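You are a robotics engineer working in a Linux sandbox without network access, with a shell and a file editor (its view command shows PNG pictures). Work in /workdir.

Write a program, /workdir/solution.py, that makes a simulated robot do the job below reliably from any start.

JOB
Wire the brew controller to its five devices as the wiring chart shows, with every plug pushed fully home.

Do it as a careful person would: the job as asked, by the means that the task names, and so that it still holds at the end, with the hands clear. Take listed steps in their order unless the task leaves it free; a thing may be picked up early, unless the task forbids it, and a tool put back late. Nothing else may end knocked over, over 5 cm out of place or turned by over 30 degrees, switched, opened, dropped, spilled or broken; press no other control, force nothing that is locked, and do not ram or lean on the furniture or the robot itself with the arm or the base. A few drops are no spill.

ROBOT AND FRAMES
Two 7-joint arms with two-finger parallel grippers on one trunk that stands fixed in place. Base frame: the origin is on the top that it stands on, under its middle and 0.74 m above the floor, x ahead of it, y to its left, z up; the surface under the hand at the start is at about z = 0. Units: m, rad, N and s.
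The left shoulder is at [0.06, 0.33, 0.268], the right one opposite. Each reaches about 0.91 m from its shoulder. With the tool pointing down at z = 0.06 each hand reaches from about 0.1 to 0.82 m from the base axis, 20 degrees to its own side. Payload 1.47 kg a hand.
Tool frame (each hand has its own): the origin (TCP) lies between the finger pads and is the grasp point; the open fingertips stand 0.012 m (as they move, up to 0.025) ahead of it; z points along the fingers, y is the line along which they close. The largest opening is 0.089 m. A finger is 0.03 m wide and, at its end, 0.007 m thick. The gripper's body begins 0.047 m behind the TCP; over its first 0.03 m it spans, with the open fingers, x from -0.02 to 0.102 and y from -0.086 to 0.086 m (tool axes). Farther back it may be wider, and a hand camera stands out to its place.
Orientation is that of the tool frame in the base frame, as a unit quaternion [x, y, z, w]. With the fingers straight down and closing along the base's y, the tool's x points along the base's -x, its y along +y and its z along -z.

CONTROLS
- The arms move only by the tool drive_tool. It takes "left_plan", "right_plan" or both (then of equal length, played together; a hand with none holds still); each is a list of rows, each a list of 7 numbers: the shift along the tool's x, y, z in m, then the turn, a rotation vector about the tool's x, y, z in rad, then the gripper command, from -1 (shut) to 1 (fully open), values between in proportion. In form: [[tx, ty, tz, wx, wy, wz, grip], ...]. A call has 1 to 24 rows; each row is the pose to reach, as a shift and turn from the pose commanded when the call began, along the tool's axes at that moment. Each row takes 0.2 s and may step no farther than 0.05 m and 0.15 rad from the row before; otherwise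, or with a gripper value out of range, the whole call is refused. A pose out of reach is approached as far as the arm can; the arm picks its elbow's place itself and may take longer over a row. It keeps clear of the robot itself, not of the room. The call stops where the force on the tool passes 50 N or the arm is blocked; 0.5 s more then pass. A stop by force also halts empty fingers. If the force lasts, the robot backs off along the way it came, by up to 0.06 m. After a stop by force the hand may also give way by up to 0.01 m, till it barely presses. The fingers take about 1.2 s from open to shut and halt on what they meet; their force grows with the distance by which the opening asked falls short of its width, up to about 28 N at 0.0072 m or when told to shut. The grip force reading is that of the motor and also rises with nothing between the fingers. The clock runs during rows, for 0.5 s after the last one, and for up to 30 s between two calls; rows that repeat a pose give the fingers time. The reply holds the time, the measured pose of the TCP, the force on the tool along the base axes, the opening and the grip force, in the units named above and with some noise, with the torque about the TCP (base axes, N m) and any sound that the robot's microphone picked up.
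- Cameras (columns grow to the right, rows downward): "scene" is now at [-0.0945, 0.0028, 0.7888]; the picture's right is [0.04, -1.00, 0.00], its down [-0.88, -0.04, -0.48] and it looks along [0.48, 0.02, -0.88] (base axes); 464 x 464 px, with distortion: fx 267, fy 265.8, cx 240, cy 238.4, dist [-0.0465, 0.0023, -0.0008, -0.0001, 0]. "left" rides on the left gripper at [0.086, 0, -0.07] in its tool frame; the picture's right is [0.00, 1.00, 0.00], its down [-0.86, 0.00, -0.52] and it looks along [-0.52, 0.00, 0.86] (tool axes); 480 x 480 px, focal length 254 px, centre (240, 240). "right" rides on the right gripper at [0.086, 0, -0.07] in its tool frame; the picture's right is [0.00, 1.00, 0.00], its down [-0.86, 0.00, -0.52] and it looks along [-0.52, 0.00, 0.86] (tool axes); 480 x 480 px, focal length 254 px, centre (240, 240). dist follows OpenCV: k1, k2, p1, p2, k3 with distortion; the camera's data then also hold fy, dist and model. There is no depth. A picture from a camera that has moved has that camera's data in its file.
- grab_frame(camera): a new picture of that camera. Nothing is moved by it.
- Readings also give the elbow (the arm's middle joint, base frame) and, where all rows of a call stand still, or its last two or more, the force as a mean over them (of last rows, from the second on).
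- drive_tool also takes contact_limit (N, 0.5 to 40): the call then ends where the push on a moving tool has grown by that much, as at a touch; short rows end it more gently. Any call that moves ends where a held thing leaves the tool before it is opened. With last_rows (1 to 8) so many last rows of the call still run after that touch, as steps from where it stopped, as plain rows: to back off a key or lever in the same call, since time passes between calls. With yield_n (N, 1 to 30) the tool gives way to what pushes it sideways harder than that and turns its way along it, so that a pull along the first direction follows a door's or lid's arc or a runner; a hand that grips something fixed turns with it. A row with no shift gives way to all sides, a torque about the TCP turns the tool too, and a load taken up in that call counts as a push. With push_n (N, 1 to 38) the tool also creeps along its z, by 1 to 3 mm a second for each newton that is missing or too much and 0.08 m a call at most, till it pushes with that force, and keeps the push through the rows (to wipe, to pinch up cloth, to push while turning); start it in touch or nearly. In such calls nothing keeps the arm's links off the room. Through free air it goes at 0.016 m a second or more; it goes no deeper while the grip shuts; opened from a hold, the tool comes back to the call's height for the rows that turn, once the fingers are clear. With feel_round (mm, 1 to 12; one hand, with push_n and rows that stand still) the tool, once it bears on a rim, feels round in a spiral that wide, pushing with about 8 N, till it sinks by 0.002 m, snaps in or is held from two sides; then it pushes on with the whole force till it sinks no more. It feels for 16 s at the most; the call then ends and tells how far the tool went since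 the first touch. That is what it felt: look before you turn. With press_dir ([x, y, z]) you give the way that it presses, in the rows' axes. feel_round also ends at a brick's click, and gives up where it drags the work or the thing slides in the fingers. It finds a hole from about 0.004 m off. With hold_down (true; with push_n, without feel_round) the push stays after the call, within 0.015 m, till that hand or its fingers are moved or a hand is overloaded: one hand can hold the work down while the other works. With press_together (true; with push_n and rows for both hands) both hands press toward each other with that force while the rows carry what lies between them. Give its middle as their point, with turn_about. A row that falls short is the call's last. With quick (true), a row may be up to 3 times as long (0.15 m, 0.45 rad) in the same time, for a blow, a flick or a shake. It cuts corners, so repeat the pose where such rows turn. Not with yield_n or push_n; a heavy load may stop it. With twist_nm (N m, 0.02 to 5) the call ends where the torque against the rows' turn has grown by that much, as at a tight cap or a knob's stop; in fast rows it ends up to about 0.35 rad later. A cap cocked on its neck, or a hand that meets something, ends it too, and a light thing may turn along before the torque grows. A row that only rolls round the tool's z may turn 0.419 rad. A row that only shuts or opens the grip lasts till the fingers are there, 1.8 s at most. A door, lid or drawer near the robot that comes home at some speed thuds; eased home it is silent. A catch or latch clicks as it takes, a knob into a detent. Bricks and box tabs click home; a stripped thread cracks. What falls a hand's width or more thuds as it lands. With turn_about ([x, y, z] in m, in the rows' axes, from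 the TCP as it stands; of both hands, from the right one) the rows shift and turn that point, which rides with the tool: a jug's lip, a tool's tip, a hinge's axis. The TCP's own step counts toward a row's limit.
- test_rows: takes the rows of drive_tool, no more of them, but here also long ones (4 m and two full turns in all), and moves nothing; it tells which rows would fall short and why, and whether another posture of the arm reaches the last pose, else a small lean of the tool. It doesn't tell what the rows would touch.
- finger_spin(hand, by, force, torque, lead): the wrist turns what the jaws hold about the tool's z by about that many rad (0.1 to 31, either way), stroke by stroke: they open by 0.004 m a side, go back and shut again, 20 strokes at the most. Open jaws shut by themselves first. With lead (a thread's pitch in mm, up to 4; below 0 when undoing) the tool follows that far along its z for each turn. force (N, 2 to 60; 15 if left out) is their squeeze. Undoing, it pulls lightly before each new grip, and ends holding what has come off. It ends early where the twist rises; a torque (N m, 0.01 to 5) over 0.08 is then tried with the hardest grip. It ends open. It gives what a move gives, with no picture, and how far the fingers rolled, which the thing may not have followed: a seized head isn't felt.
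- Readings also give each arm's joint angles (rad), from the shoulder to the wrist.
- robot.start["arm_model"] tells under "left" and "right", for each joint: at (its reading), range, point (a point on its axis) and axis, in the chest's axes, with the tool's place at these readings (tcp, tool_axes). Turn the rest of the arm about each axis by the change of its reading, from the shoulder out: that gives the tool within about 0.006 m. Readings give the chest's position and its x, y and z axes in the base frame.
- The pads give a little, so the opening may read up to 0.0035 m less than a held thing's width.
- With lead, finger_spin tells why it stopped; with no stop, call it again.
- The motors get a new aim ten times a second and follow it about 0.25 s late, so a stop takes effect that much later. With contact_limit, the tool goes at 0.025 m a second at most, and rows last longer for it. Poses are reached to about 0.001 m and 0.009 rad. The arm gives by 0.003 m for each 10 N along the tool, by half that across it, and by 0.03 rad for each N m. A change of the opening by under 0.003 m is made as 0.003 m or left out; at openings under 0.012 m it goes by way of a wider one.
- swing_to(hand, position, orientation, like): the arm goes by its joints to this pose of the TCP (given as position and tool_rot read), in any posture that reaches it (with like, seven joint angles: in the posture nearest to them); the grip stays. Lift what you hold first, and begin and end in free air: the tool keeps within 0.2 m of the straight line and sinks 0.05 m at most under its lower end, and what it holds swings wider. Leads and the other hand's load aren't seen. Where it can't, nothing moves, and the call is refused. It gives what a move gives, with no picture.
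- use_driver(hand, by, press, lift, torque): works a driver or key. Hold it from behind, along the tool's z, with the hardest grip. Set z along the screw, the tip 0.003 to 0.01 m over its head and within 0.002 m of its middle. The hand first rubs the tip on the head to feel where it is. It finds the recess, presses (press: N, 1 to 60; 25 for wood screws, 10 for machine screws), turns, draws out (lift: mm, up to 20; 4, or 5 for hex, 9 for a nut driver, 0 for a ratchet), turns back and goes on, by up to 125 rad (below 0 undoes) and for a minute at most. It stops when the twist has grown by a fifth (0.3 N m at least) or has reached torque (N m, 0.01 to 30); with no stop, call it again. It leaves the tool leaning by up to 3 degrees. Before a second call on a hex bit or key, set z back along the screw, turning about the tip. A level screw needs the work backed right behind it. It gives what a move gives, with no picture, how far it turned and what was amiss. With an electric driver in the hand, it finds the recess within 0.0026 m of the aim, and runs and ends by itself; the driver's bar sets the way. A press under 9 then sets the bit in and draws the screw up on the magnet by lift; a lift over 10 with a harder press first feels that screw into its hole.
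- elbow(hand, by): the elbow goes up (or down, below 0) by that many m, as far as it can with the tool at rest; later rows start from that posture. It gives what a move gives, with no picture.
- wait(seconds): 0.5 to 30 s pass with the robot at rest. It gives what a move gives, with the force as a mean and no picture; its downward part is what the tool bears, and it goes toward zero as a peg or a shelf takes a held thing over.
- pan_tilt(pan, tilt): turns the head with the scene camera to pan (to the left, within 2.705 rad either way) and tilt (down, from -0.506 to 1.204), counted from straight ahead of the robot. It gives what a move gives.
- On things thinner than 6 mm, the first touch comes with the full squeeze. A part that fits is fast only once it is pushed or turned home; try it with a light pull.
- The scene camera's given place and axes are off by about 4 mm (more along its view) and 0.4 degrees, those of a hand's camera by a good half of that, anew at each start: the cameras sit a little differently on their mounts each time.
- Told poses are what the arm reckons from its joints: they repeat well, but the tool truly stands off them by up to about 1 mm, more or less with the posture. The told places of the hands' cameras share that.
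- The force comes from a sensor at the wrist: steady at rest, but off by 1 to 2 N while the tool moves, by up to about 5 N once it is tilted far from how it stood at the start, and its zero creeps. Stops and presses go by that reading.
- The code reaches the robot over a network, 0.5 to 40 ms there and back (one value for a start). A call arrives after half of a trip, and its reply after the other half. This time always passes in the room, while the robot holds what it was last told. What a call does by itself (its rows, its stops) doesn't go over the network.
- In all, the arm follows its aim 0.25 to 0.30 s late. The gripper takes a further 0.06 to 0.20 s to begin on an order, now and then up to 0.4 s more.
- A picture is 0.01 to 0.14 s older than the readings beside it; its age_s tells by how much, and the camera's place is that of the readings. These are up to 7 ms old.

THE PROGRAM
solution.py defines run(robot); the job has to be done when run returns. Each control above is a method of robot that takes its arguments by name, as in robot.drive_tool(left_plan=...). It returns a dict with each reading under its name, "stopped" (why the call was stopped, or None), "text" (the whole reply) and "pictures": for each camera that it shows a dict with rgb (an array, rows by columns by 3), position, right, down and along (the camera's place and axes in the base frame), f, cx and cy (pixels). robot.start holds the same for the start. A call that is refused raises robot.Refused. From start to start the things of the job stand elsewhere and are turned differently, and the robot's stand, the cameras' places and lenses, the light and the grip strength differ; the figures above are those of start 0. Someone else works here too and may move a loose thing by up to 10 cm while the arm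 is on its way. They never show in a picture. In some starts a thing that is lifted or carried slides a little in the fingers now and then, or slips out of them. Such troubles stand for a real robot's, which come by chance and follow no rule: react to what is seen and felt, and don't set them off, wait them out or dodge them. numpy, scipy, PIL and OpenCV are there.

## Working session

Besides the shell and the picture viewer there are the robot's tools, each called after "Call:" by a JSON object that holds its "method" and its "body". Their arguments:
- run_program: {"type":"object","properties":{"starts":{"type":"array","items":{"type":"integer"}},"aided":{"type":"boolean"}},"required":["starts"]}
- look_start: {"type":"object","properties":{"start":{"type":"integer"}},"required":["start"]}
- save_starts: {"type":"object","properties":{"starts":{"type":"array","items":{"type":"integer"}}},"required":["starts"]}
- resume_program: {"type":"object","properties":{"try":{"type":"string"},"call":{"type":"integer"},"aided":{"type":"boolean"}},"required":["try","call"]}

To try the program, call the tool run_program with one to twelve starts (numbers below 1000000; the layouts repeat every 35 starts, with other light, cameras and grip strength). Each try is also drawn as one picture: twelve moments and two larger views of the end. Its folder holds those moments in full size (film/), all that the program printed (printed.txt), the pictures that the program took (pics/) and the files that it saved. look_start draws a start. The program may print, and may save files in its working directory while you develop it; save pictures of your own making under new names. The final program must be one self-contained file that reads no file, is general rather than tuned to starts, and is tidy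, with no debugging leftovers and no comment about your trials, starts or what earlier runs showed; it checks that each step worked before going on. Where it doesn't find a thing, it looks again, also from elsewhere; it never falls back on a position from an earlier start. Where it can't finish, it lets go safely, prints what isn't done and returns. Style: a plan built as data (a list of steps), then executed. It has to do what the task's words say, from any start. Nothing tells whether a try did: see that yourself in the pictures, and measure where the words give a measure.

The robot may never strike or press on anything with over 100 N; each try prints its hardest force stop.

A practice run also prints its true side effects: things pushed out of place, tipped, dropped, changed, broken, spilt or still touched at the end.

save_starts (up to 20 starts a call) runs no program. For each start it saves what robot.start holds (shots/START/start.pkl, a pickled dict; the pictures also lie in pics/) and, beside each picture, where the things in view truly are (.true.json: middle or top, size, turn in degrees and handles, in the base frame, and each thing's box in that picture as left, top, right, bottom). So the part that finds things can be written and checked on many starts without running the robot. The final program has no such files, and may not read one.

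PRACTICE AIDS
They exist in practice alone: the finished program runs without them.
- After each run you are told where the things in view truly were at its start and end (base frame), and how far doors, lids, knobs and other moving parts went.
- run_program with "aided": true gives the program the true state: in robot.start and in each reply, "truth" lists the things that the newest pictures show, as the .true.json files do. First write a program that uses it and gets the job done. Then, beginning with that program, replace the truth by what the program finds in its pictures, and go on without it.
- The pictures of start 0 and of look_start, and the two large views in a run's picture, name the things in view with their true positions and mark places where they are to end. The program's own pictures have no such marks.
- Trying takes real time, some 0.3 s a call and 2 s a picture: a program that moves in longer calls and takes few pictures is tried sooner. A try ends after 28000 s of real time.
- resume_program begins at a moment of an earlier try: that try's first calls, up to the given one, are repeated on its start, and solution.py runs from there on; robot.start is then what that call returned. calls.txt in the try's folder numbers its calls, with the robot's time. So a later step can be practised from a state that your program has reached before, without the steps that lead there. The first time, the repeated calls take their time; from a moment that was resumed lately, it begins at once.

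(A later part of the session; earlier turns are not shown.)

```bash
cd /workdir && cat parts/20_board* parts/25_holes* parts/55_arm*
```

```text
# ---------------------------------------------------------------- finding the board

# Patches of the board's look: x from, x to, y middle, width, height, colour.
BOARD_LOOK = [
    (0.004, 0.080, 0.290, 0.054, 0.065, (45, 40, 36)),
    (0.002, 0.008, 0.178, 0.088, 0.064, (45, 72, 52)),
    (0.004, 0.086, 0.222, 0.004, 0.064, (45, 72, 52)),
    (0.004, 0.086, 0.134, 0.004, 0.064, (45, 72, 52)),
    (0.022, 0.074, 0.178, 0.054, 0.067, (120, 112, 105)),
    (0.003, 0.012, 0.000, 0.184, 0.073, (215, 205, 190)),
    (0.014, 0.066, 0.070, 0.044, 0.073, (215, 205, 190)),
    (0.014, 0.066, -0.070, 0.044, 0.073, (215, 205, 190)),
    (0.019, 0.045, 0.000, 0.082, 0.073, (34, 34, 30)),
    (0.012, 0.054, -0.152, 0.040, 0.070, (55, 50, 45)),
    (0.003, 0.020, -0.232, 0.042, 0.065, (195, 145, 25)),
    (0.003, 0.050, -0.302, 0.042, 0.065, (35, 58, 90)),
    (-0.030, -0.015, 0.000, 0.660, 0.000, (135, 92, 50)),
    (0.020, 0.060, 0.375, 0.030, 0.000, (150, 105, 58)),
    (0.020, 0.060, -0.400, 0.030, 0.000, (150, 105, 58)),
]


def board_match(views, poses):
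    """How well the board's look fits the pictures (-1 to 1), for each (x, y, yaw)."""
    points, colours = [], []
    for x0, x1, y, width, z, colour in BOARD_LOOK:
        along = np.linspace(x0, x1, 1 + int((x1 - x0) / 0.012 + 0.5))
        across = y + np.linspace(-0.5, 0.5, 2 + int(width / 0.015)) * width
        points.append(mesh(along, across, z).reshape(-1, 3))
        colours += [colour] * len(points[-1])
    points, model = np.concatenate(points), tones(colours) * (1, 2, 1.5)
    x, y, yaw = poses.T[:, :, None]
    world = np.stack([x + np.cos(yaw) * points[:, 0] - np.sin(yaw) * points[:, 1],
                      y + np.sin(yaw) * points[:, 0] + np.cos(yaw) * points[:, 1],
                      0 * x + points[:, 2]], -1)
    total, weight = 0.0, 0.5
    for view in views:
        pixels = view.project(world)
        seen = view.shows(pixels)[..., None]
        count = seen.sum(1, keepdims=True) + 1e-6
        a, b = [(v - (v * seen).sum(1, keepdims=True) / count) * seen
                for v in (tones(view.sample(pixels)) * (1, 2, 1.5), model[None])]
        share = count[:, 0, 0] / len(points)
        total += share * (a * b).sum((1, 2)) / np.sqrt((a * a).sum((1, 2)) * (b * b).sum((1, 2)) + 1e-6)
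        weight += share
    return total / weight


def find_board(views):
    """The board's frame, to a few millimetres, and the quality of the match."""
    poses = mesh(np.arange(0.3, 0.7, 0.016), np.arange(-0.32, 0.32, 0.016), np.arange(-0.24, 0.25, 0.08))
    poses = poses.reshape(-1, 3)
    for step in (0.008, 0.003, 0.001, 0.0):
        match = np.concatenate([board_match(views, part) for part in np.array_split(poses, 1 + len(poses) // 500)])
        best = poses[match.argmax()]
        near = np.arange(-3, 4) * step
        poses = best + mesh(near, near, 4 * near).reshape(-1, 3)
    return placed(best[0], best[1], 0.0, best[2]), match.max()


def socket_pose(board, socket):
    return board @ placed(0.0, SOCKETS[socket][0], SOCKET_Z)


def find_hole(view, board, socket, reach=0.009):
    """The pixel of a socket's hole, sought round the place where it should show, or None."""
    def ticks(half):
        return np.arange(-round(half / step), round(half / step) + 1) * step

    step, mouth, kind = 0.00025, socket_pose(board, socket), KINDS[SOCKETS[socket][1]]
    half = np.array(kind.hole) / 2
    spots = np.abs(mesh(ticks(half[0] + 0.003), ticks(half[1] + 0.003)))
    outside = (spots - half).max(-1) if kind.flat else np.linalg.norm(spots, axis=-1) - half[0]
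    template = np.tanh(outside / 0.0008).astype(np.float32)
    points = mouth.at(mesh(0, ticks(half[0] + 0.003 + reach), ticks(half[1] + 0.003 + reach))[0])
    patch = tones(view.sample(view.project(points), method=cv2.INTER_CUBIC).clip(0))[..., 0]
    match = cv2.matchTemplate(patch, template, cv2.TM_CCOEFF_NORMED)
    peak = np.array(np.unravel_index(match.argmax(), match.shape))
    if match.max() < 0.7 or np.any(peak == 0) or np.any(peak + 1 == match.shape):
        return None
    peak = np.array(ndimage.center_of_mass(np.maximum(match - match.max() + 0.05, 0)))
    pixel = view.project(mouth.at([0, *((peak - (len(match) - 1) / 2) * step)]))
    return pixel if view.shows(pixel, 12) and np.linalg.norm(mouth.p - view.eye.p) < 0.3 else None


def fit_board(views, board):
    """The board's frame and the errors of the hand cameras' mounts that together explain the holes seen."""
    sides = sorted({view.side for view in views})
    sightings = [(view, socket, find_hole(view, board, socket)) for view in views for socket in SOCKETS]
    sightings = [sighting for sighting in sightings if sighting[2] is not None]

    def unpack(x):
        return board @ placed(x[0], x[1], x[2], x[3]), dict(zip(sides, x[4:].reshape(-1, 6)))

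    def misses(x):
        frame, mounts = unpack(x)
        for view in views:
            view.remount(mounts[view.side])
        return np.array([view.project(socket_pose(frame, socket).p) - pixel for view, socket, pixel in sightings])

    spread = np.r_[0.02, 0.02, 0.0004, 0.05, np.tile([0.002, 0.002, 0.003, 0.004, 0.004, 0.004], len(sides))]
    fit = least_squares(lambda x: np.r_[misses(x).ravel() / 0.6, x / spread], 0 * spread,
                        x_scale=spread, loss="soft_l1", f_scale=2.0)
    good = np.linalg.norm(misses(fit.x), axis=1) < 2 if sightings else []
    return *unpack(fit.x), {(view.side, socket) for (view, socket, _), ok in zip(sightings, good) if ok}


# ---------------------------------------------------------------- moving an arm

class Setback(Exception):
    """A step went wrong and has to be tried anew."""


class Arm:
    def __init__(self, robot, side):
        self.robot, self.side = robot, side
        self.chain = Chain(robot.start, side)
        self.rest = np.array(REST[side])
        self.mount = np.zeros(6)
        self.opening = WIDEST
        self.heard, self.balked = [], []
        self.take(robot.start)
        self.unloaded = self.force

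    def take(self, reply):
        """Keeps the readings of a reply and tells why the call was stopped, if it was."""
        def reading(name):
            return np.array(reply[f"{self.side}_{name}"], float)

        self.pose = Pose(reading("position"), Rotation.from_quat(reading("tool_rot")).as_matrix() @ DOWN)
        self.force, self.torque = reading("ft_force"), reading("torque")
        self.gap, self.joints = float(reading("finger_gap")), reading("joint angles")
        self.heard += [line for line in reply["text"].splitlines() if "heard" in line]
        return reply["stopped"]

    def call(self, control, **arguments):
        try:
            return self.take(control(**arguments))
        except self.robot.Refused as refusal:
            raise Setback(str(refusal)) from None

    def look(self):
        reply = self.robot.grab_frame(camera=self.side)
        return View(reply["pictures"][self.side], self.side, self.pose, self.mount)

    def drive(self, poses, **options):
        grip = float(np.clip(2 * self.opening / WIDEST - 1, -1, 1))
        far, angle = self.pose.distance(poses[0])
        lead_in = np.linspace(0, 1, 2 + int(max(far / 0.04, angle / 0.12)))[1:-1]
        steps = [self.pose.inverse() @ pose for pose in [self.pose.towards(poses[0], s) for s in lead_in] + poses]
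        rows = [[*(DOWN @ step.p).tolist(), *(DOWN @ rotvec(step.rot)).tolist(), grip] for step in steps]
        return self.call(self.robot.drive_tool, **{f"{self.side}_plan": rows}, **options)

    def glide(self, goal, speed=0.15, **options):
        """A straight move that starts and ends gently."""
        far, angle = self.pose.distance(goal)
        count = 1 + int(max(far / (0.2 * speed), angle / 0.09))
        if count > 22:
            return self.glide(self.pose.towards(goal, 0.5), speed, **options) or self.glide(goal, speed, **options)
        shares = np.arange(1, count + 1) / count
        return self.drive([self.pose.towards(goal, s * s * (3 - 2 * s)) for s in shares], **options)

    def move(self, goal, speed=0.15, within=0.003):
        """Goes through free air and corrects what is left over."""
        for _ in range(4):
            if self.glide(goal, speed):
                raise Setback("the hand met something on its way")
            far, angle = self.pose.distance(goal)
            if far < within and angle < 10 * within:
                return
        if far > within + 0.003 or angle > 0.04:
            raise Setback("the hand falls short of its goal")

    def creep(self, goal, limit=5.0):
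        """Goes slowly where something may be in the way; tells whether it got there without a lasting load."""
        for _ in range(3):
            if not self.glide(goal, 0.08, contact_limit=limit) or np.linalg.norm(self.force - self.unloaded) > 1.6:
                break
        return self.pose.distance(goal)[0] < 0.005

    def fingers(self, opening):
        self.opening = opening
        self.drive([self.pose] * 2)

    def swing(self, goal):
        """Goes by the joints to a posture, in parts so short that the way is the foreseen one."""
        for q in np.linspace(self.joints, goal, 2 + int(np.abs(goal - self.joints).max() / 1.3))[1:]:
            pose = self.chain.forward(q)[0]
            if self.call(self.robot.swing_to, hand=self.side, position=pose.p.tolist(), like=q.tolist(),
                         orientation=Rotation.from_matrix(pose.rot @ DOWN).as_quat().tolist()):
                raise Setback("the arm met something in a swing")
        self.unloaded = self.force

    def route(self, goal, board):
        """Postures that lead clear of the room to the given one, or None."""
        def raised(q):
            return np.r_[RAISED, q[4], np.copysign(1.3, q[5]), q[6]]

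        tucked = self.joints + (-0.5, 0, 0.5, 0, 0, 0, 0)
        for first in ([], [tucked], [raised(self.joints)]):
            for last in ([goal], [raised(goal), goal]):
                if self.chain.swings_clear([self.joints, *first, *last], board):
                    return first + last
        return None

    def best_route(self, poses, board):
        """The easiest way to the first pose from which straight moves lead through the others, and its cost."""
        options = [(self.chain.strain(self.chain.trace(q, poses[1:]), board) + 0.03 * np.abs(q - self.joints).sum()
                    + 2 * sum(np.abs(q - balked).max() < 0.8 for balked in self.balked), q)
                   for q in self.chain.postures(poses[0])]
        for cost, q in sorted(options, key=lambda option: option[0]):
            route = self.route(q, board) if cost < np.inf else None
            if route:
                return cost, route
        return np.inf, None

    def follow(self, route):
        if route is None:
            raise Setback("there is no clear way for the arm")
        try:
            for q in route:
                self.swing(q)
        except Setback:
            self.balked.append(route[-1])
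            raise

    def rise(self, board, height=SWING_Z, attempts=10):
        """Goes straight up, and works free of whatever holds the arm back."""
        for attempt in range(attempts):
            if self.pose.p[2] > height - 0.01:
                return
            stop = self.glide(self.pose.at_height(height), 0.1, contact_limit=4 + attempt // 3)
            if not stop:
                return
            if "blocked" in stop:
                self.call(self.robot.elbow, hand=self.side, by=0.05)
            self.give_way(board)
        raise Setback("the hand can't rise")

    def give_way(self, board):
        """Follows the pull of a cord that has come taut round the fingers, or backs off what they rub on."""
        hand, pull = board.inverse() @ self.pose, (self.force - self.unloaded) @ board.rot
        say('  snag', self.robot.n, hand.p, pull)  # DEV
        goal = hand.shifted(0.04 * pull / max(np.linalg.norm(pull), 3.0))
        goal.p[0] = min(goal.p[0], max(hand.p[0], -0.055))
        goal.p[2] = max(goal.p[2], np.clip(hand.p[2], 0.045, 0.11))
        self.glide(board @ goal, 0.08, contact_limit=8)

    def retire(self, board):
        if np.abs(self.joints - self.rest).max() > 0.15:
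            self.rise(board)
            self.follow(self.route(self.rest, board))
```

```bash
cd /workdir && cat parts/30_table*; cat devparts/recorder.py
```

```text
# ---------------------------------------------------------------- seeing the leads

CELL = 0.001


def read(layer, corner, points, beyond=0.0):
    """Values of a map at points; the map's cell (0, 0) lies at the corner."""
    cells = ((points[..., :2] - corner) / CELL)[..., ::-1].astype(np.float32)
    values = cv2.remap(layer, cells.reshape(-1, *cells.shape[-2:]), None, cv2.INTER_LINEAR, borderValue=beyond)
    return values.reshape(points.shape[:-1])


def disc(size):
    return cv2.getStructuringElement(cv2.MORPH_ELLIPSE, (size, size))


def against_table(picture, seen, near):
    """A picture's tones less those of the bare table close by, as brightness, hue and fullness of colour."""
    contrast = picture - np.median(picture[seen & near], 0)
    light, redness, warmth = np.moveaxis(contrast, -1, 0)
    contrast = np.dstack([light, redness - 0.5 * warmth, warmth + 0.3 * light])
    bare = seen & np.all(np.abs(contrast[..., 1:]) < (0.09, 0.22), -1) & (warmth > -0.26)
    weight = cv2.erode(bare.astype(np.uint8), np.ones((3, 3))).astype(np.float32)[..., None]
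    blurred = cv2.GaussianBlur(np.dstack([contrast * weight, weight]), (0, 0), 9)
    return (contrast - blurred[..., :3] / (blurred[..., 3:] + 0.01)) * seen[..., None]


def sort_colours(contrast):
    """For each lead colour, the share of each cell that shows it."""
    def share(strength, least):
        return ramp(strength / np.maximum(cv2.dilate(strength, np.ones((7, 7))), least), 0.3, 0.85)

    light, hue, full = np.moveaxis(cv2.GaussianBlur(contrast, (0, 0), 0.7), -1, 0)
    blue = cv2.dilate(ramp(-full - 0.25 * np.abs(light), 0.56, 0.68), np.ones((5, 5)))
    dark = -full + np.clip(0.4 * (-light - 0.25), 0, np.maximum(-1.5 * full, 0))
    return {"red": share(hue, 0.42),
            "yellow": share(np.minimum(-2 * hue, full), 0.36),
            "blue": share(-full, 0.9) * blue,
            "black": share(dark, 0.46) * ramp(-light, -0.02, 0.1) * (1 - blue),
            "white": share(np.minimum(light, 0.4 * light - 1.3 * full), 0.36) * (1 - blue)}


class Sight:
    """A hand's picture laid on a level plane of the board's frame, as maps of where each lead's colour shows."""

    def __init__(self, view, board, z=PLUG_Z):
        self.view, self.z, self.eye = view, z, board.local(view.eye.p)
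        reach = self.eye[2] - z
        self.corner = np.maximum(self.eye[:2] - reach, (-0.36, -0.5))
        end = np.minimum(self.eye[:2] + reach, (0.08, 0.48))
        cells = mesh(*[np.arange(a, b, CELL) for a, b in zip(self.corner, end)], z)[:, :, 0]
        pixels, x, y = view.project(board.at(cells)), cells[..., 0], cells[..., 1]
        plate = (x > -0.001) & (y > PLATE[2]) & (y < PLATE[3])
        self.seen = view.shows(pixels) & (pixels[..., 1] < FINGER_ROW) & ~plate
        near = np.linalg.norm(self.slant(cells), axis=-1) < 0.8
        self.shares = sort_colours(against_table(tones(view.sample(pixels)), self.seen, near))
        self.whole = {colour: self.mended(colour) for colour in self.shares}
        self.soft = {colour: cv2.GaussianBlur(layer, (0, 0), 1.2) for colour, layer in self.shares.items()}
        self.any_lead = np.max(list(self.soft.values()), 0)

    def mended(self, colour):
        """A colour's map with the gaps filled where other cords run across it."""
        others = sum(layer for other, layer in self.shares.items() if other != colour)
        bridged = cv2.morphologyEx(self.shares[colour], cv2.MORPH_CLOSE, disc(11))
        return np.maximum(self.shares[colour], np.minimum(bridged, cv2.dilate(others, disc(5))))

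    def slant(self, points):
        """How far points seem shifted in the map for each metre that they lie above its plane."""
        return (points[..., :2] - self.eye[:2]) / (self.eye[2] - points[..., 2:])

    def on_plane(self, points):
        return points[..., :2] + (points[..., 2:] - self.z) * self.slant(points)

    def read(self, layer, points, beyond=0.0):
        return read(layer, self.corner, self.on_plane(points), beyond)

    def sees(self, point):
        around = point + mesh((-0.012, 0.0), (-0.012, 0.012), 0).reshape(-1, 3)
        return self.read(self.seen.astype(np.float32), around).min() > 0.5

    def trace_cord(self, colour, plug):
        """Points of the map 4 mm apart along a plug's cord, for as far as it can be followed, also under others."""
        front, here = self.on_plane(plug.at([(0, 0, 0), (-BODY - NECK, 0, 0)]))
        way, bends = np.arctan2(*(here - front)[::-1]), np.linspace(-0.45, 0.45, 19)
        course, found, doubt = [], 0, 0.0
        while len(course) < 62 and doubt < 6:
            rays = np.stack([np.cos(way + bends), np.sin(way + bends)], -1)
            ahead = here + rays[:, None] * np.array([0.004, 0.008, 0.012, 0.016])[:, None]
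            seen = read(self.soft[colour], self.corner, ahead)
            covered = read(self.any_lead, self.corner, ahead) * (found > 3)
            best = (np.maximum(seen, 0.25 * covered) @ (0.4, 0.3, 0.2, 0.1) - 0.2 * np.abs(bends)).argmax()
            here, way, doubt = ahead[best, 0], way + bends[best], doubt + 1 - 0.6 * covered[best, 0]
            course.append(here)
            if seen[best, 0] > 0.35:
                found, doubt = len(course), 0.0
        return np.array(course[:found]).reshape(-1, 2)

    def without(self, plug):
        """The colours' maps less a plug and the first stretch of its cord."""
        def blank(points, size):
            for row, column in np.round((points - self.corner) / CELL).astype(int):
                cv2.circle(keep, (int(column), int(row)), size, 0, -1)

        kind, keep = kind_of(plug.colour), np.ones(self.seen.shape, np.float32)
        body = mesh(np.arange(-BODY, 0.001, 0.003), np.linspace(-0.5, 0.5, 5) * kind.width, (-PLUG_Z, 0, PLUG_Z))
        blank(self.on_plane(plug.pose.at(body.reshape(-1, 3))), 3)
        blank(self.on_plane(plug.pose.at(mesh(np.arange(-BODY - NECK, kind.tip, 0.002), 0, 0)[:, 0, 0])), 7)
        blank(self.trace_cord(plug.colour, plug.pose), 5)
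        alike = {"white": "black", "black": "white"}.get(plug.colour)
        return {colour: layer * keep if colour in (plug.colour, alike) else layer
                for colour, layer in self.shares.items()}


# ---------------------------------------------------------------- finding the plugs
# A fit is the (x, y, z, yaw, pitch) of the middle of a plug's body.

@dataclass(eq=False)
class Plug:
    """A plug as seen, with the sight that shows it best and its cord's course in that sight."""
    colour: str
    fit: np.ndarray
    score: float
    sight: Sight

    def __post_init__(self):
        self.middle = self.fit[:3]
        self.pose = placed(*self.fit) @ placed(BODY / 2, 0, 0)
        self.cord = self.sight.trace_cord(self.colour, self.pose)

    def ray(self):
        """The places where the plug's middle would be if it lay higher than it seems."""
        return self.middle + np.outer(np.arange(0, 0.036, 0.003), np.r_[-self.sight.slant(self.middle), 1])

    def apart(self, other):
        return np.linalg.norm(self.ray()[:, :2] - other.ray()[:, :2], axis=1).min()


def outline(kind, lean, step=0.001):
    """Points round the middle of a plug, weighted up inside it and down outside; `lean` is its top's offset."""
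    points = mesh(np.arange(-0.024, 0.022, step), np.arange(-0.016, 0.0161, step), 0).reshape(-1, 3)
    x, y = points[:, 0], np.abs(points[:, 1])
    outside = np.maximum(x, y - 0.0035)
    for share in (-0.5, 0.25, 1.0):
        beyond = np.abs(points[:, :2] - share * lean) - (BODY / 2, kind.width / 2)
        outside = np.minimum(outside, beyond.max(-1))
    used = (outside < 0.004) & ~((x > 0) & (outside > 0) & (y < kind.tip_width / 2 + 0.001))
    weights = (-np.tanh(outside / 0.001) * np.where(y < 0.003, 0.3, 1.0))[used]
    return points[used], weights / weights.clip(0).sum()


def best_fit(sights, colour, fits, like=None):
    """The fit whose outline covers the colour best, and how well; the outline is that of the fit `like`."""
    fits, scores = fits.reshape(-1, 5), 0.0
    axes = Rotation.from_euler("ZY", fits[:, 3:] * (1, -1)).as_matrix().transpose(0, 2, 1)
    for sight in sights:
        eye = UP if like is None else placed(*like).local(sight.eye)
        lean = -PLUG_Z * eye[:2] / max(eye[2], 0.6 * np.linalg.norm(eye))
        points, weights = outline(kind_of(colour), lean, 0.002 if len(fits) > 300 else 0.001)
        scores = scores + sight.read(sight.whole[colour], fits[:, None, :3] + points @ axes) @ weights
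    return fits[scores.argmax()], scores.max() / len(sights)


def settle(sights, colour, fit):
    """Improves a fit's place and yaw in ever smaller steps."""
    for step in (0.002, 0.0015, 0.001, 0.0007, 0.0004, 0.0002):
        near = step * np.array([0, -1, 1])
        fit, score = best_fit(sights, colour, fit + mesh(near, near, 0, 50 * near, 0), fit)
    return fit, score


def plugs_in(sight, colour, seated):
    """What looks like a loose plug of a colour in one sight; the cord tells which way round each lies."""
    blobs = cv2.GaussianBlur(sight.whole[colour], (0, 0), 4)
    peaks = np.argwhere((blobs > 0.42) & (blobs == ndimage.maximum_filter(blobs, 15)))
    taken = np.array([(x, SOCKETS[socket][0], SOCKET_Z) for socket in seated for x in (-0.02, -0.008)])
    taken = sight.on_plane(taken.reshape(-1, 3))
    near, found = 0.003 * np.arange(-2, 3), []
    for peak in sorted(peaks, key=lambda peak: -blobs[tuple(peak)])[:12]:
        fits = (*(sight.corner + CELL * peak), 0, 0, 0) + mesh(near, near, PLUG_Z, np.arange(24) * np.pi / 12, 0)
        rough, score = best_fit([sight], colour, fits)
        if score > 0.3 and rough[1] < BELLS_Y and np.all(np.linalg.norm(rough[:2] - taken, axis=1) > 0.0125):
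            ways = [Plug(colour, *settle([sight], colour, rough + (0, 0, 0, flip, 0)), sight) for flip in (0, np.pi)]
            found.append(max(ways, key=lambda plug: plug.score + 0.02 * min(len(plug.cord), 10)))
    return [plug for plug in found if plug.score > 0.4 and len(plug.cord) >= 2]


def loose_plugs(sights, colour, seated):
    """The loose plugs of a colour that the sights show, the likeliest first."""
    def merit(plug):
        return plug.score - 0.15 * np.linalg.norm(plug.sight.slant(plug.middle)) + 0.02 * min(len(plug.cord), 8)

    kept = []
    for plug in sorted((plug for sight in sights for plug in plugs_in(sight, colour, seated)), key=merit)[::-1]:
        if all(plug.apart(other) > 0.011 for other in kept):
            kept.append(plug)
    return kept


def measure(sights, plug):
    """A plug's pose from several sights: nose down where its cord is held up, and on the table if they agree."""
    def found(fit):
        fit, score = settle(good, plug.colour, fit)
        return Plug(plug.colour, fit, score, max(good, key=lambda sight: best_fit([sight], plug.colour, fit, fit)[1]))

    kind, good = kind_of(plug.colour), [sight for sight in sights if sight.sees(plug.middle)] or [plug.sight]
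    for _ in range(2):
        heights = cord_course(sights, plug)[2:5, 2]
        dip = np.interp(heights.mean() if len(heights) else 0, *NOSE_DIP)
        z = max(PLUG_Z, kind.tip * np.sin(dip) + kind.hole[1] / 2 - 0.0005) + BODY / 2 * np.sin(dip)
        place = plug.middle[:2] - (z - plug.middle[2]) * plug.sight.slant(plug.middle)
        plug = found(np.r_[place, z, plug.fit[3], -dip])
    if plug.score < 0.5:
        raised = found(best_fit(good, plug.colour, np.pad(plug.ray(), ((0, 0), (0, 2))) + (0, 0, 0, plug.fit[3], 0))[0])
        if raised.score > plug.score + 0.15:
            return raised
    return plug


def cord_course(sights, plug):
    """Points 4 mm apart along a plug's cord, each at the height at which the other sights show the cord too."""
    heights, options = np.arange(0.0025, 0.07, 0.002), [(0.0, np.zeros((0, 3)))]
    climb = 0.04 * ((heights[:, None] - heights) / 0.002) ** 2
    for sight in sights:
        trace = sight.trace_cord(plug.colour, plug.pose)
        if not len(trace):
            continue
        flat = np.c_[trace, np.full(len(trace), sight.z)][:, None]
        points = flat + (sight.eye - flat) * ((heights - sight.z) / (sight.eye[2] - sight.z))[:, None]
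        merits = sum(other.read(other.soft[plug.colour], points) for other in sights) - 2 * heights
        total, earlier = -50 * np.abs(heights - plug.pose.at((-BODY - NECK, 0, 0))[2]), []
        for merit in merits:
            earlier.append((total - climb).argmax(1))
            total = (total - climb).max(1) + merit
        levels = [total.argmax()]
        for choice in earlier[:0:-1]:
            levels.insert(0, choice[levels[0]])
        options.append((total.max() - len(trace), points[np.arange(len(trace)), levels]))
    return max(options, key=lambda option: option[0])[1]


def plug_at(sights, colour, socket):
    """The plug that sits in a socket, home or not, or None; the sights are laid at the sockets' height."""
    middle = np.array([-BODY / 2, SOCKETS[socket][0], SOCKET_Z])
    sight = min(sights, key=lambda sight: np.linalg.norm(sight.slant(middle)))
    points, weights = outline(kind_of(colour), PLUG_Z * sight.slant(middle))
    rear = points[:, 0] < 0
    spots = middle + mesh(np.arange(-0.016, 0.004, 0.0005), np.arange(-0.002, 0.0021, 0.0005), 0).reshape(-1, 3)
    scores = sight.read(sight.whole[colour], spots[:, None] + points[rear]) @ weights[rear]
    plug = Plug(colour, np.r_[spots[scores.argmax()], 0, 0], scores.max() / weights[rear].clip(0).sum(), sight)
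    return plug if plug.score > 0.3 and -plug.pose.p[0] < kind_of(colour).tip else None


import pickle, time, traceback
class Recorder:
    """dev only"""
    def __init__(s, robot):
        s._r=robot; s.start=robot.start; s.Refused=robot.Refused; s.log=[]; s.n=0; s.truth=robot.start.get('truth'); s.tag=''
        s.last=robot.start
    def __getattr__(s,name):
        f=getattr(s._r,name)
        def call(**kw):
            try: r=f(**kw)
            except s._r.Refused as e:
                s.log.append((s.n,name,kw,{'refused':str(e)},s.tag)); raise
            s.n+=1; s.last=r
            if r.get('truth'): s.truth=r['truth']
            s.log.append((s.n,name,kw,r,s.tag))
            return r
        return call
    def save(s):
        import cv2, numpy as np
        out=[]
        for n,name,kw,r,tag in [(0,'start',{},s.start,'')]+s.log:
            r=dict(r)
            if r.get('pictures'):
                r['pictures']={c:dict(p,rgb=cv2.imencode('.png',np.asarray(p['rgb'],np.uint8))[1]) for c,p in r['pictures'].items()}
            out.append((n,name,kw,r,tag))
        pickle.dump(out,open('log.pkl','wb'))
def recorded(fn):
    def run(robot):
        R=Recorder(robot)
        try: fn(R)
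        except Exception: print(traceback.format_exc())
        finally: R.save()
    return run
def dev_error(bench,plug):
    T=[t for t in (bench.robot.truth or []) if t['name']==plug.colour+' plug']
    if not T: return
    k=kind_of(plug.colour)
    t=min(T,key=lambda t:np.linalg.norm(bench.board.local(t['centre'])-plug.middle)); cen=plug.pose.at((k.tip-t['size'][2]/2,0,0))
    say('  seen',plug.colour,round(float(plug.score),2),'tilt',t['tilt'],'err',np.round((cen-bench.board.local(t['centre']))@plug.pose.rot*1000,1),round(float(np.degrees(wrap(plug.pose.yaw-np.radians(t['yaw']+90))))))
def dev_state(arm,mouth,tip,zero,w):
    say('  ',w,np.round(mouth.local(arm.pose.at(tip.p))*1000,1),np.round(np.degrees(rotvec(arm.pose.rot@tip.rot@mouth.rot.T)),1),np.round(arm.force-zero[0],1),arm.heard[-1:] or '')
def say(*a):
    open('dev.txt','a').write(' '.join(str(np.round(x,4).tolist() if isinstance(x,np.ndarray) else round(float(x),4) if isinstance(x,(float,np.floating)) else x) for x in a).replace('np.float64','').replace('np.float32','')+'\n')
def print(*a):
    import builtins
    say('PRINT',*a); builtins.print(*a)

def dev_choice(bench,m,least):
    h=m.hold; g=h.plug.pose.local(h.hand.p)[0]
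    say('  choose',bench.robot.n,m.arm.side,'cost %.2f mess %.2f'%(least,m.clutter.mess(h)),'cord %.3f z %.3f'%(h.back,h.hand.p[2]-FINGERTIP) if h.back else 'grip %.3f'%g,'tight'*(h.play<0.01),h.entry if any(h.entry) else '','BACKW'*h.backwards,'pitch %.2f'%h.plug.pose.pitch if h.plug.pose.pitch else '','to',m.place and np.round(m.place.p[:2],3).tolist())
```

```bash
cd /workdir && ls runs | tail -12; python brief.py 026 4 45 2>&1 | head -150
```

```text
025_start4
025_start8
026_start13
026_start17
026_start4
026_start40
026_start41
026_start42
026_start44
026_start45
026_start46
026_start8
##### 026_start4
board 0.6439 [0.4139, -0.0505, -0.0] 0.0002 15 |   .
154 yellow cTEMP [-0.1, -0.1472] -0.31  | right cost 1.59 mess 0.01 grip -0.043     to None  touch [-1.3, -0.2, -0.8] felt [8.0, 0.1, 0.2] pushed [26.0, -0.4, 3.6] [-0.1, -11.6, -0.1] [-0.8, 0.1, 0.0] the plug doesn't go home.
200 yellow cTEMP [-0.0068, 0.0295] 0.77  | left cost 2.65 mess 0.03 cord 0.054 z 0.001    pitch -0.10 to [-0.124, -0.045]  
234 yellow cTEMP [-0.0364, -0.0429] -0.0  | right cost 1.49 mess 0.24 grip -0.020 tight    to None  the fingers can't get down round the lead.
plain 10
##### 026_start45
board 0.7741 [0.5147, 0.0506, 0.0001] 0.0033 15 |   .
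42 yellow cTEMP [-0.0784, -0.2374] 0.58  | left cost 1.98 mess 0.00 grip -0.020     to None | n1 it found no way there; nothing moved.
70 yellow cTEMP [-0.0786, -0.2376] 0.59  | left cost 2.27 mess 0.00 grip -0.020     to None | n1 it found no way there; nothing moved.
437 black BATTERY [-0.1629, 0.0671] 0.14  | left cost 2.45 mess 0.20 grip -0.043 tight    to None  touch [2.7, 0.1, -1.8] felt [36.5, -0.4, 2.4] pushed [37.8, -0.2, 3.6] [0.1, 0.1, 0.2] [-1.5, -0.2, 3.1] the plug doesn't go home.
482 black BATTERY [-0.0072, 0.2905] 0.58  | left cost 2.58 mess 0.00 cord 0.038 z 0.001     to [-0.106, 0.255]  
675 yellow cTEMP [-0.0576, -0.2338] -0.37  | right cost 1.16 mess 0.02 grip -0.026  (0.0, 0.012, 0.013)   to None  the fingers can't get down round the lead.
719 yellow cTEMP [-0.0381, -0.2243] -0.24  | right cost 1.00 mess 0.03 grip -0.026     to None  the fingers can't get down round the lead.
plain 10
```

```bash
cd /workdir && cat calls.py pics.py brief.py; for d in runs/026_*; do echo $d; grep -A8 'grip -0.04' $d/dev.txt | grep -E 'gap|touch|felt|pushed|PRINT' | head -20; done
```

```text
from dev import *
L=loadlog(sys.argv[1]); b=board0(L); s='left'
for n,name,kw,r,tag in L:
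    if int(sys.argv[2])<=n<=int(sys.argv[3]) and 'left_position' in r:
        s=kw.get('hand') or ('left' if 'left_plan' in kw else 'right')
        P=Pose(np.array(r[s+'_position']),Rotation.from_quat(r[s+'_tool_rot']).as_matrix()@DOWN)
        print(n,tag,name[:5],s[0],np.round(b.local(P.p),3),'yaw %.2f'%P.yaw,np.round(r[s+'_ft_force'],1),r[s+'_finger_gap'],(r['stopped'] or '')[:110],[l for l in r['text'].splitlines() if 'heard' in l] or '')
from dev import *
# pics.py run tagprefix lo hi [cols scale crop]
L=loadlog(sys.argv[1]); V=[v for t in sys.argv[2].split(',') for v in views_of(L,t) if int(sys.argv[3])<=v.n<=int(sys.argv[4])]; V.sort(key=lambda v:v.n)
cols=int(sys.argv[5]) if len(sys.argv)>5 else 4; sc=float(sys.argv[6]) if len(sys.argv)>6 else 1
crop=eval(sys.argv[7]) if len(sys.argv)>7 else None
mont([up(v) for v in V],'tmp/a.png',cols,sc,crop,[f'{v.n} {v.tag}' for v in V])
import sys,re,glob
for path in sorted(glob.glob('/workdir/runs/%03d_*'%int(sys.argv[1])),key=lambda p:int(p.split('start')[1])):
    if len(sys.argv)>2 and path.split('start')[1] not in sys.argv[2:]: continue
    print('#####',path.split('/')[-1]); cur=None; rows=[]
    for l in open(path+'/dev.txt'):
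        l=l.rstrip()
        if l.startswith('=='): cur={'head':l[3:].replace('controller ','c').replace(' unseen []',''),'n':0,'odd':[]}; rows.append(cur)
        elif l.startswith('SEATED'): pass
        elif l.startswith('seat') or 'All ten' in l: pass
        elif cur is None or l.startswith('seat') or not l.startswith(('  ','PRINT')): rows.append({'head':l[:400],'odd':['.']})
        elif l.startswith('  choose'):
            cur['n']+=1; cur['choose']=l.split(None,2)[2]
        elif l.startswith('  seen'):
            e=eval(l[l.index('['):l.index(']')+1]); a=int(l.split()[-1])
            if max(map(abs,e))>2.9 or abs(a)>5: cur['odd'].append(l.strip())
        elif l.startswith('  gap'):
            g=float(l.split()[1]); cur['gap']=g
            if g>0.008 and abs(g-(0.017 if 'white' in cur['head'] else 0.013))>0.0006 or g<0.002: cur['odd'].append('gap %g'%g)
        elif l.startswith('   pushed'):
            p,r,f=[eval(x) for x in re.findall(r'\[[-0-9., ]+\]',l)]; tip=15 if ('blue' in cur['head'] or 'yellow' in cur['head']) else 11
            if abs(p[0]-tip)>2.5 or abs(p[2])>3 or abs(r[1])>10 or f[0]<-30 or 'snap' not in l: cur['odd']+= [cur.get('touch',''),cur.get('felt',''),l.strip()]
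        elif l.startswith('   touch'): cur['touch']=l.strip().split('] ')[0]+']'
        elif l.startswith('   felt'): cur['felt']=l.strip().split('] ')[0]+']'
        elif l.startswith('PRINT'): cur['odd'].append(l[6:].split(': ',1)[-1][:60] if 'Not done' not in l else l[6:])
        else: cur['odd'].append(l.strip()[:200])
    ok=0
    for r in rows:
        c=r.get('choose','')
        if r['odd'] or not re.search(r'mess 0.0. grip .* to None',c) or r['n']!=2 or 'unseen' in r['head']: print(r['head'],'|',c.replace(' False','').replace("'",''),'| n%d'%r['n'] if r.get('n',2)!=2 else '',' '.join(r['odd']))
        else: ok+=1
    print('plain',ok)
runs/026_start13
runs/026_start17
  gap 0.0072 [-0.0001, -0.0002, 0.0005]
   touch [2.6, -0.5, -0.6] [-0.2, 0.3, -0.3] [0.0, 0.4, 0.0] 
   felt [11.8, 1.6, -1.1] [1.0, 2.3, -0.9] [0.5, -1.5, -1.5] 
   pushed [17.1, 1.3, -1.3] [0.2, 0.3, -0.1] [-24.1, -0.5, 4.1] ['heard: snap']
  gap 0.0072 [0.0005, 0.0002, 0.0001]
   touch [3.0, 0.1, -1.0] [0.1, 0.2, -0.2] [2.8, -0.7, -0.9] 
   felt [8.1, -1.2, -1.2] [4.0, 0.8, -0.3] [-8.3, 0.5, 0.8] 
   pushed [12.2, -0.3, -2.0] [0.1, 0.3, -0.1] [-22.1, 2.1, 3.6] ['heard: snap']
runs/026_start4
  gap 0.0073 [0.0006, 0.0006, 0.0004]
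   touch [-1.3, -0.2, -0.8] [-0.0, 0.1, -0.0] [-0.1, -0.1, 0.0] 
   felt [8.0, 0.1, 0.2] [-0.0, 0.5, 0.2] [-7.6, 1.0, -1.9] 
   pushed [26.0, -0.4, 3.6] [-0.1, -11.6, -0.1] [-0.8, 0.1, 0.0] 
PRINT The yellow plug for controller TEMP needs another try: the plug doesn't go home.
  gap 0.0073 [-0.0007, -0.0004, 0.0002]
   touch [1.6, -0.1, -0.9] [-0.1, 0.1, -0.0] [0.6, -0.1, 0.1] 
   felt [9.5, 1.4, -1.9] [0.5, 2.9, 0.2] [-8.1, -1.4, -2.5] 
   pushed [13.9, 1.4, -1.5] [-0.5, -0.0, -0.2] [-19.4, -2.0, 3.3] ['heard: snap']
PRINT All ten plugs are home.
runs/026_start40
runs/026_start41
runs/026_start42
  gap 0.0072 [0.0003, 0.001, -0.0003]
   touch [3.4, 0.6, 0.5] [-0.0, 0.1, 0.1] [0.5, -0.3, 0.2] 
   felt [10.1, 0.7, 0.0] [0.1, 1.7, -0.3] [-9.8, -2.9, -0.9] ['heard: snap']
   pushed [11.9, 0.4, -0.8] [-0.0, 0.3, 0.0] [-20.4, -5.3, 3.5] ['heard: snap']
runs/026_start44
  gap 0.0072 [-0.0006, -0.0001, -0.0005]
   touch [5.3, 0.2, -0.9] [0.0, 0.3, 0.2] [2.2, 0.3, -0.7] 
   felt [11.2, 1.0, 0.1] [-0.1, 1.6, -0.1] [-6.5, -2.2, -4.7] 
   pushed [16.2, 1.0, 0.2] [-0.2, 0.2, 0.2] [-20.3, -1.8, 1.7] ['heard: snap']
PRINT The blue plug for pH needs another try: the plug is not where it was seen.
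runs/026_start45
  gap 0.0069 [-0.0002, 0.0001, 0.0006]
   touch [2.7, 0.1, -1.8] [0.5, 0.3, 0.2] [0.0, 0.2, 0.6] 
   felt [36.5, -0.4, 2.4] [-0.2, 0.9, 0.2] [-1.2, 0.0, 2.0] 
   pushed [37.8, -0.2, 3.6] [0.1, 0.1, 0.2] [-1.5, -0.2, 3.1] 
PRINT The black plug for BATTERY needs another try: the plug doesn't go home.
runs/026_start46
  gap 0.0072 [-0.0001, -0.0004, -0.0005]
   touch [2.5, -0.0, -1.4] [0.0, 0.5, 0.1] [-0.2, 1.1, -1.3] 
   felt [9.9, -0.2, -0.1] [-4.0, 1.5, -0.1] [-5.6, 2.1, -4.6] 
   pushed [16.0, 0.2, -0.4] [0.1, -0.2, 0.3] [-21.1, 0.1, 2.4] ['heard: snap']
  gap 0.0072 [-0.0007, 0.0001, -0.0002]
   touch [6.6, 0.3, -0.2] [-0.1, 0.1, 0.1] [3.0, 0.2, -1.4] 
   felt [13.2, -0.7, -1.7] [-4.0, 1.8, -0.3] [-5.8, 3.4, -0.9] 
   pushed [16.3, -0.2, -1.4] [0.1, 0.1, -0.2] [-18.9, 2.1, 1.9] ['heard: snap']
  gap 0.0072 [0.0001, -0.0008, 0.0021]
   touch [2.5, -0.2, 0.1] [-0.1, 0.1, -0.3] [0.4, -0.1, -0.2] 
   felt [10.2, 1.2, -1.9] [1.6, 1.0, -0.4] [-0.2, -0.3, 0.2] ['heard: snap']
   pushed [12.1, 0.1, -2.5] [0.1, 0.1, 0.1] [-20.1, 1.2, 5.0] ['heard: snap']
  gap 0.0072 [-0.0004, -0.0, -0.0009]
   touch [4.2, -0.1, -0.3] [-0.1, 0.1, -0.2] [2.6, 0.0, -1.1] 
   pushed [11.3, 0.2, -5.8] [-0.0, 7.3, 0.1] [-27.8, -1.5, 4.1] ['heard: snap']
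PRINT All ten plugs are home.
runs/026_start8
```

```bash
cd /workdir && python calls.py runs/026_start4 170 192; echo; python calls.py runs/026_start45 452 475; python pics.py runs/026_start4 ready,close 154 192 4 1; cp tmp/a.png tmp/a1.png; python pics.py runs/026_start45 ready,close 437 475 4 1; cp tmp/a.png tmp/a2.png
```

```text
170 take drive r [-0.19  -0.118  0.029] yaw -0.33 [0.2 0.4 0.3] 0.0073  
171 take drive r [-0.191 -0.117  0.09 ] yaw -0.33 [ 0.1  0.3 -0.1] 0.0073  
172 carry drive r [-0.081  0.001  0.094] yaw 0.00 [-0.2  0.1  0.3] 0.0073  
173 carry drive r [-0.066  0.     0.064] yaw 0.00 [-0.1  0.4  0.2] 0.0073  
174 carry drive r [-0.066  0.     0.064] yaw 0.00 [-0.1  0.4  0.2] 0.0073  
175 carry drive r [-0.065  0.     0.063] yaw 0.00 [-0.1  0.2  0.2] 0.0073  
176 carry drive r [-0.066 -0.     0.063] yaw 0.00 [0.  0.3 0.1] 0.0073  
177 carry drive r [-0.065 -0.     0.064] yaw 0.00 [0.1 0.2 0.1] 0.0073  
179 push drive r [-0.058  0.     0.063] yaw -0.00 [0.  0.1 0.1] 0.0073 stopped in row 6 (right hand): the force on the tool changed by as much as was asked; the commanded pose now l 
180 push drive r [-0.048  0.     0.064] yaw 0.00 [-7.5  1.2 -1.8] 0.0073  
181 push drive r [-0.047 -0.001  0.061] yaw -0.00 [-6.9  0.7 -1.2] 0.0073  
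182 push drive r [-0.047 -0.001  0.059] yaw 0.00 [-7.5 -0.9 -0.6] 0.0073  
183 push drive r [-0.045 -0.001  0.057] yaw -0.00 [-8.2 -0.3 -2. ] 0.0073  
184 push drive r [-0.043 -0.002  0.055] yaw 0.00 [-6.2  0.  -1.4] 0.0068  
185 push drive r [-0.037  0.     0.055] yaw -0.00 [-0.5  0.2  0.3] 0.0  
186 push drive r [-0.036 -0.     0.055] yaw -0.00 [-0.6  0.2  0.1] 0.0  
187 push drive r [-0.034  0.     0.055] yaw -0.00 [-0.7  0.3  0.1] 0.0 stopped in row 1 (right hand): the held thing left the tool; the commanded pose is now the measured one 
188 push drive r [-0.058  0.     0.055] yaw -0.00 [0.2 0.4 0.3] 0.0  
189 letgo drive r [-0.058  0.     0.055] yaw -0.00 [0.3 0.4 0.3] 0.0221  
190 letgo drive r [-0.058  0.     0.27 ] yaw -0.00 [-0.4  0.3  0.2] 0.0221  
191 survey swing r [-0.028 -0.249  0.24 ] yaw 0.00 [-0.2  0.4  0.1] 0.0221  
192 survey drive r [-0.028 -0.25   0.24 ] yaw 0.00 [-0.2  0.3  0.1] 0.0221  

452 take drive l [-0.21   0.058  0.029] yaw 0.15 [ 1.3 -0.4  0. ] 0.0129  
453 take drive l [-0.209  0.058  0.03 ] yaw 0.15 [ 0.8 -0.6 -0.3] 0.0069  
454 take drive l [-0.234  0.054  0.029] yaw 0.15 [ 1.  -0.4 -0.4] 0.0069  
455 take drive l [-0.233  0.054  0.089] yaw 0.15 [ 0.5 -0.2 -0.5] 0.0069  
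456 carry drive l [-0.087  0.288  0.095] yaw 0.01 [ 0.6 -0.5 -0.7] 0.0056  
457 carry drive l [-0.071  0.289  0.064] yaw 0.01 [ 0.3 -0.4 -0.7] 0.0056  
458 carry drive l [-0.07   0.288  0.063] yaw -0.00 [ 0.6 -0.8 -0.7] 0.0056  
459 carry drive l [-0.071  0.288  0.064] yaw 0.01 [ 0.5 -0.5 -0.7] 0.0056  
460 carry drive l [-0.071  0.288  0.064] yaw 0.01 [ 0.7 -0.3 -0.6] 0.0056  
461 carry drive l [-0.07   0.289  0.063] yaw -0.00 [ 0.7 -0.6 -0.9] 0.0056  
463 push drive l [-0.059  0.289  0.062] yaw 0.01 [ 0.7 -0.4 -0.3] 0.0 stopped in row 7 (left hand): the force on the tool changed by as much as was asked; the commanded pose now li 
464 push drive l [-0.025  0.289  0.067] yaw 0.01 [-0.5 -0.6  1.1] 0.0 stopped in row 3 (left hand): it sank and bears again, or is held from two sides; the commanded pose is now th 
465 push drive l [-0.024  0.289  0.067] yaw 0.01 [-0.8 -0.8  2.2] 0.0  
466 push drive l [-0.023  0.289  0.067] yaw 0.01 [-0.2 -0.9  1.9] 0.0  
467 push drive l [-0.024  0.289  0.067] yaw 0.01 [ 0.7 -0.3  0.2] 0.0  
468 push drive l [-0.044  0.289  0.068] yaw 0.01 [ 0.6 -0.5 -0.4] 0.0  
469 letgo drive l [-0.044  0.289  0.068] yaw 0.01 [ 0.7 -0.5 -0.5] 0.0221  
470 letgo drive l [-0.044  0.288  0.27 ] yaw 0.00 [ 0.7 -0.8 -0.8] 0.0221  
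471 survey swing l [-0.044  0.286  0.314] yaw 0.07 [ 0.6  0.4 -1.2] 0.0221  
472 survey swing l [-0.041  0.269  0.225] yaw -0.02 [ 1.   0.  -0.8] 0.0221  
473 survey swing l [-0.038  0.249  0.24 ] yaw 0.01 [ 0.9 -0.9  0. ] 0.0221  
474 survey drive l [-0.037  0.249  0.24 ] yaw 0.01 [ 0.7 -0.6  0. ] 0.0221  
```

```bash
cd /workdir && python -c "
import cv2,numpy as np
a=cv2.imread('tmp/a1.png');b=cv2.imread('tmp/a2.png');w=max(a.shape[1],b.shape[1])
p=lambda i:np.pad(i,((0,0),(0,w-i.shape[1]),(0,0)))
cv2.imwrite('tmp/a.png',np.vstack([p(a),p(b)]))"; grep -n -i -E 'slip|slid|drop|fell' runs/026_start45/printed.txt runs/026_start4/printed.txt; ls runs/026_start45
```

```text
calls.txt
dev.txt
film
film.png
log.pkl
pics
printed.txt
solution.py
```

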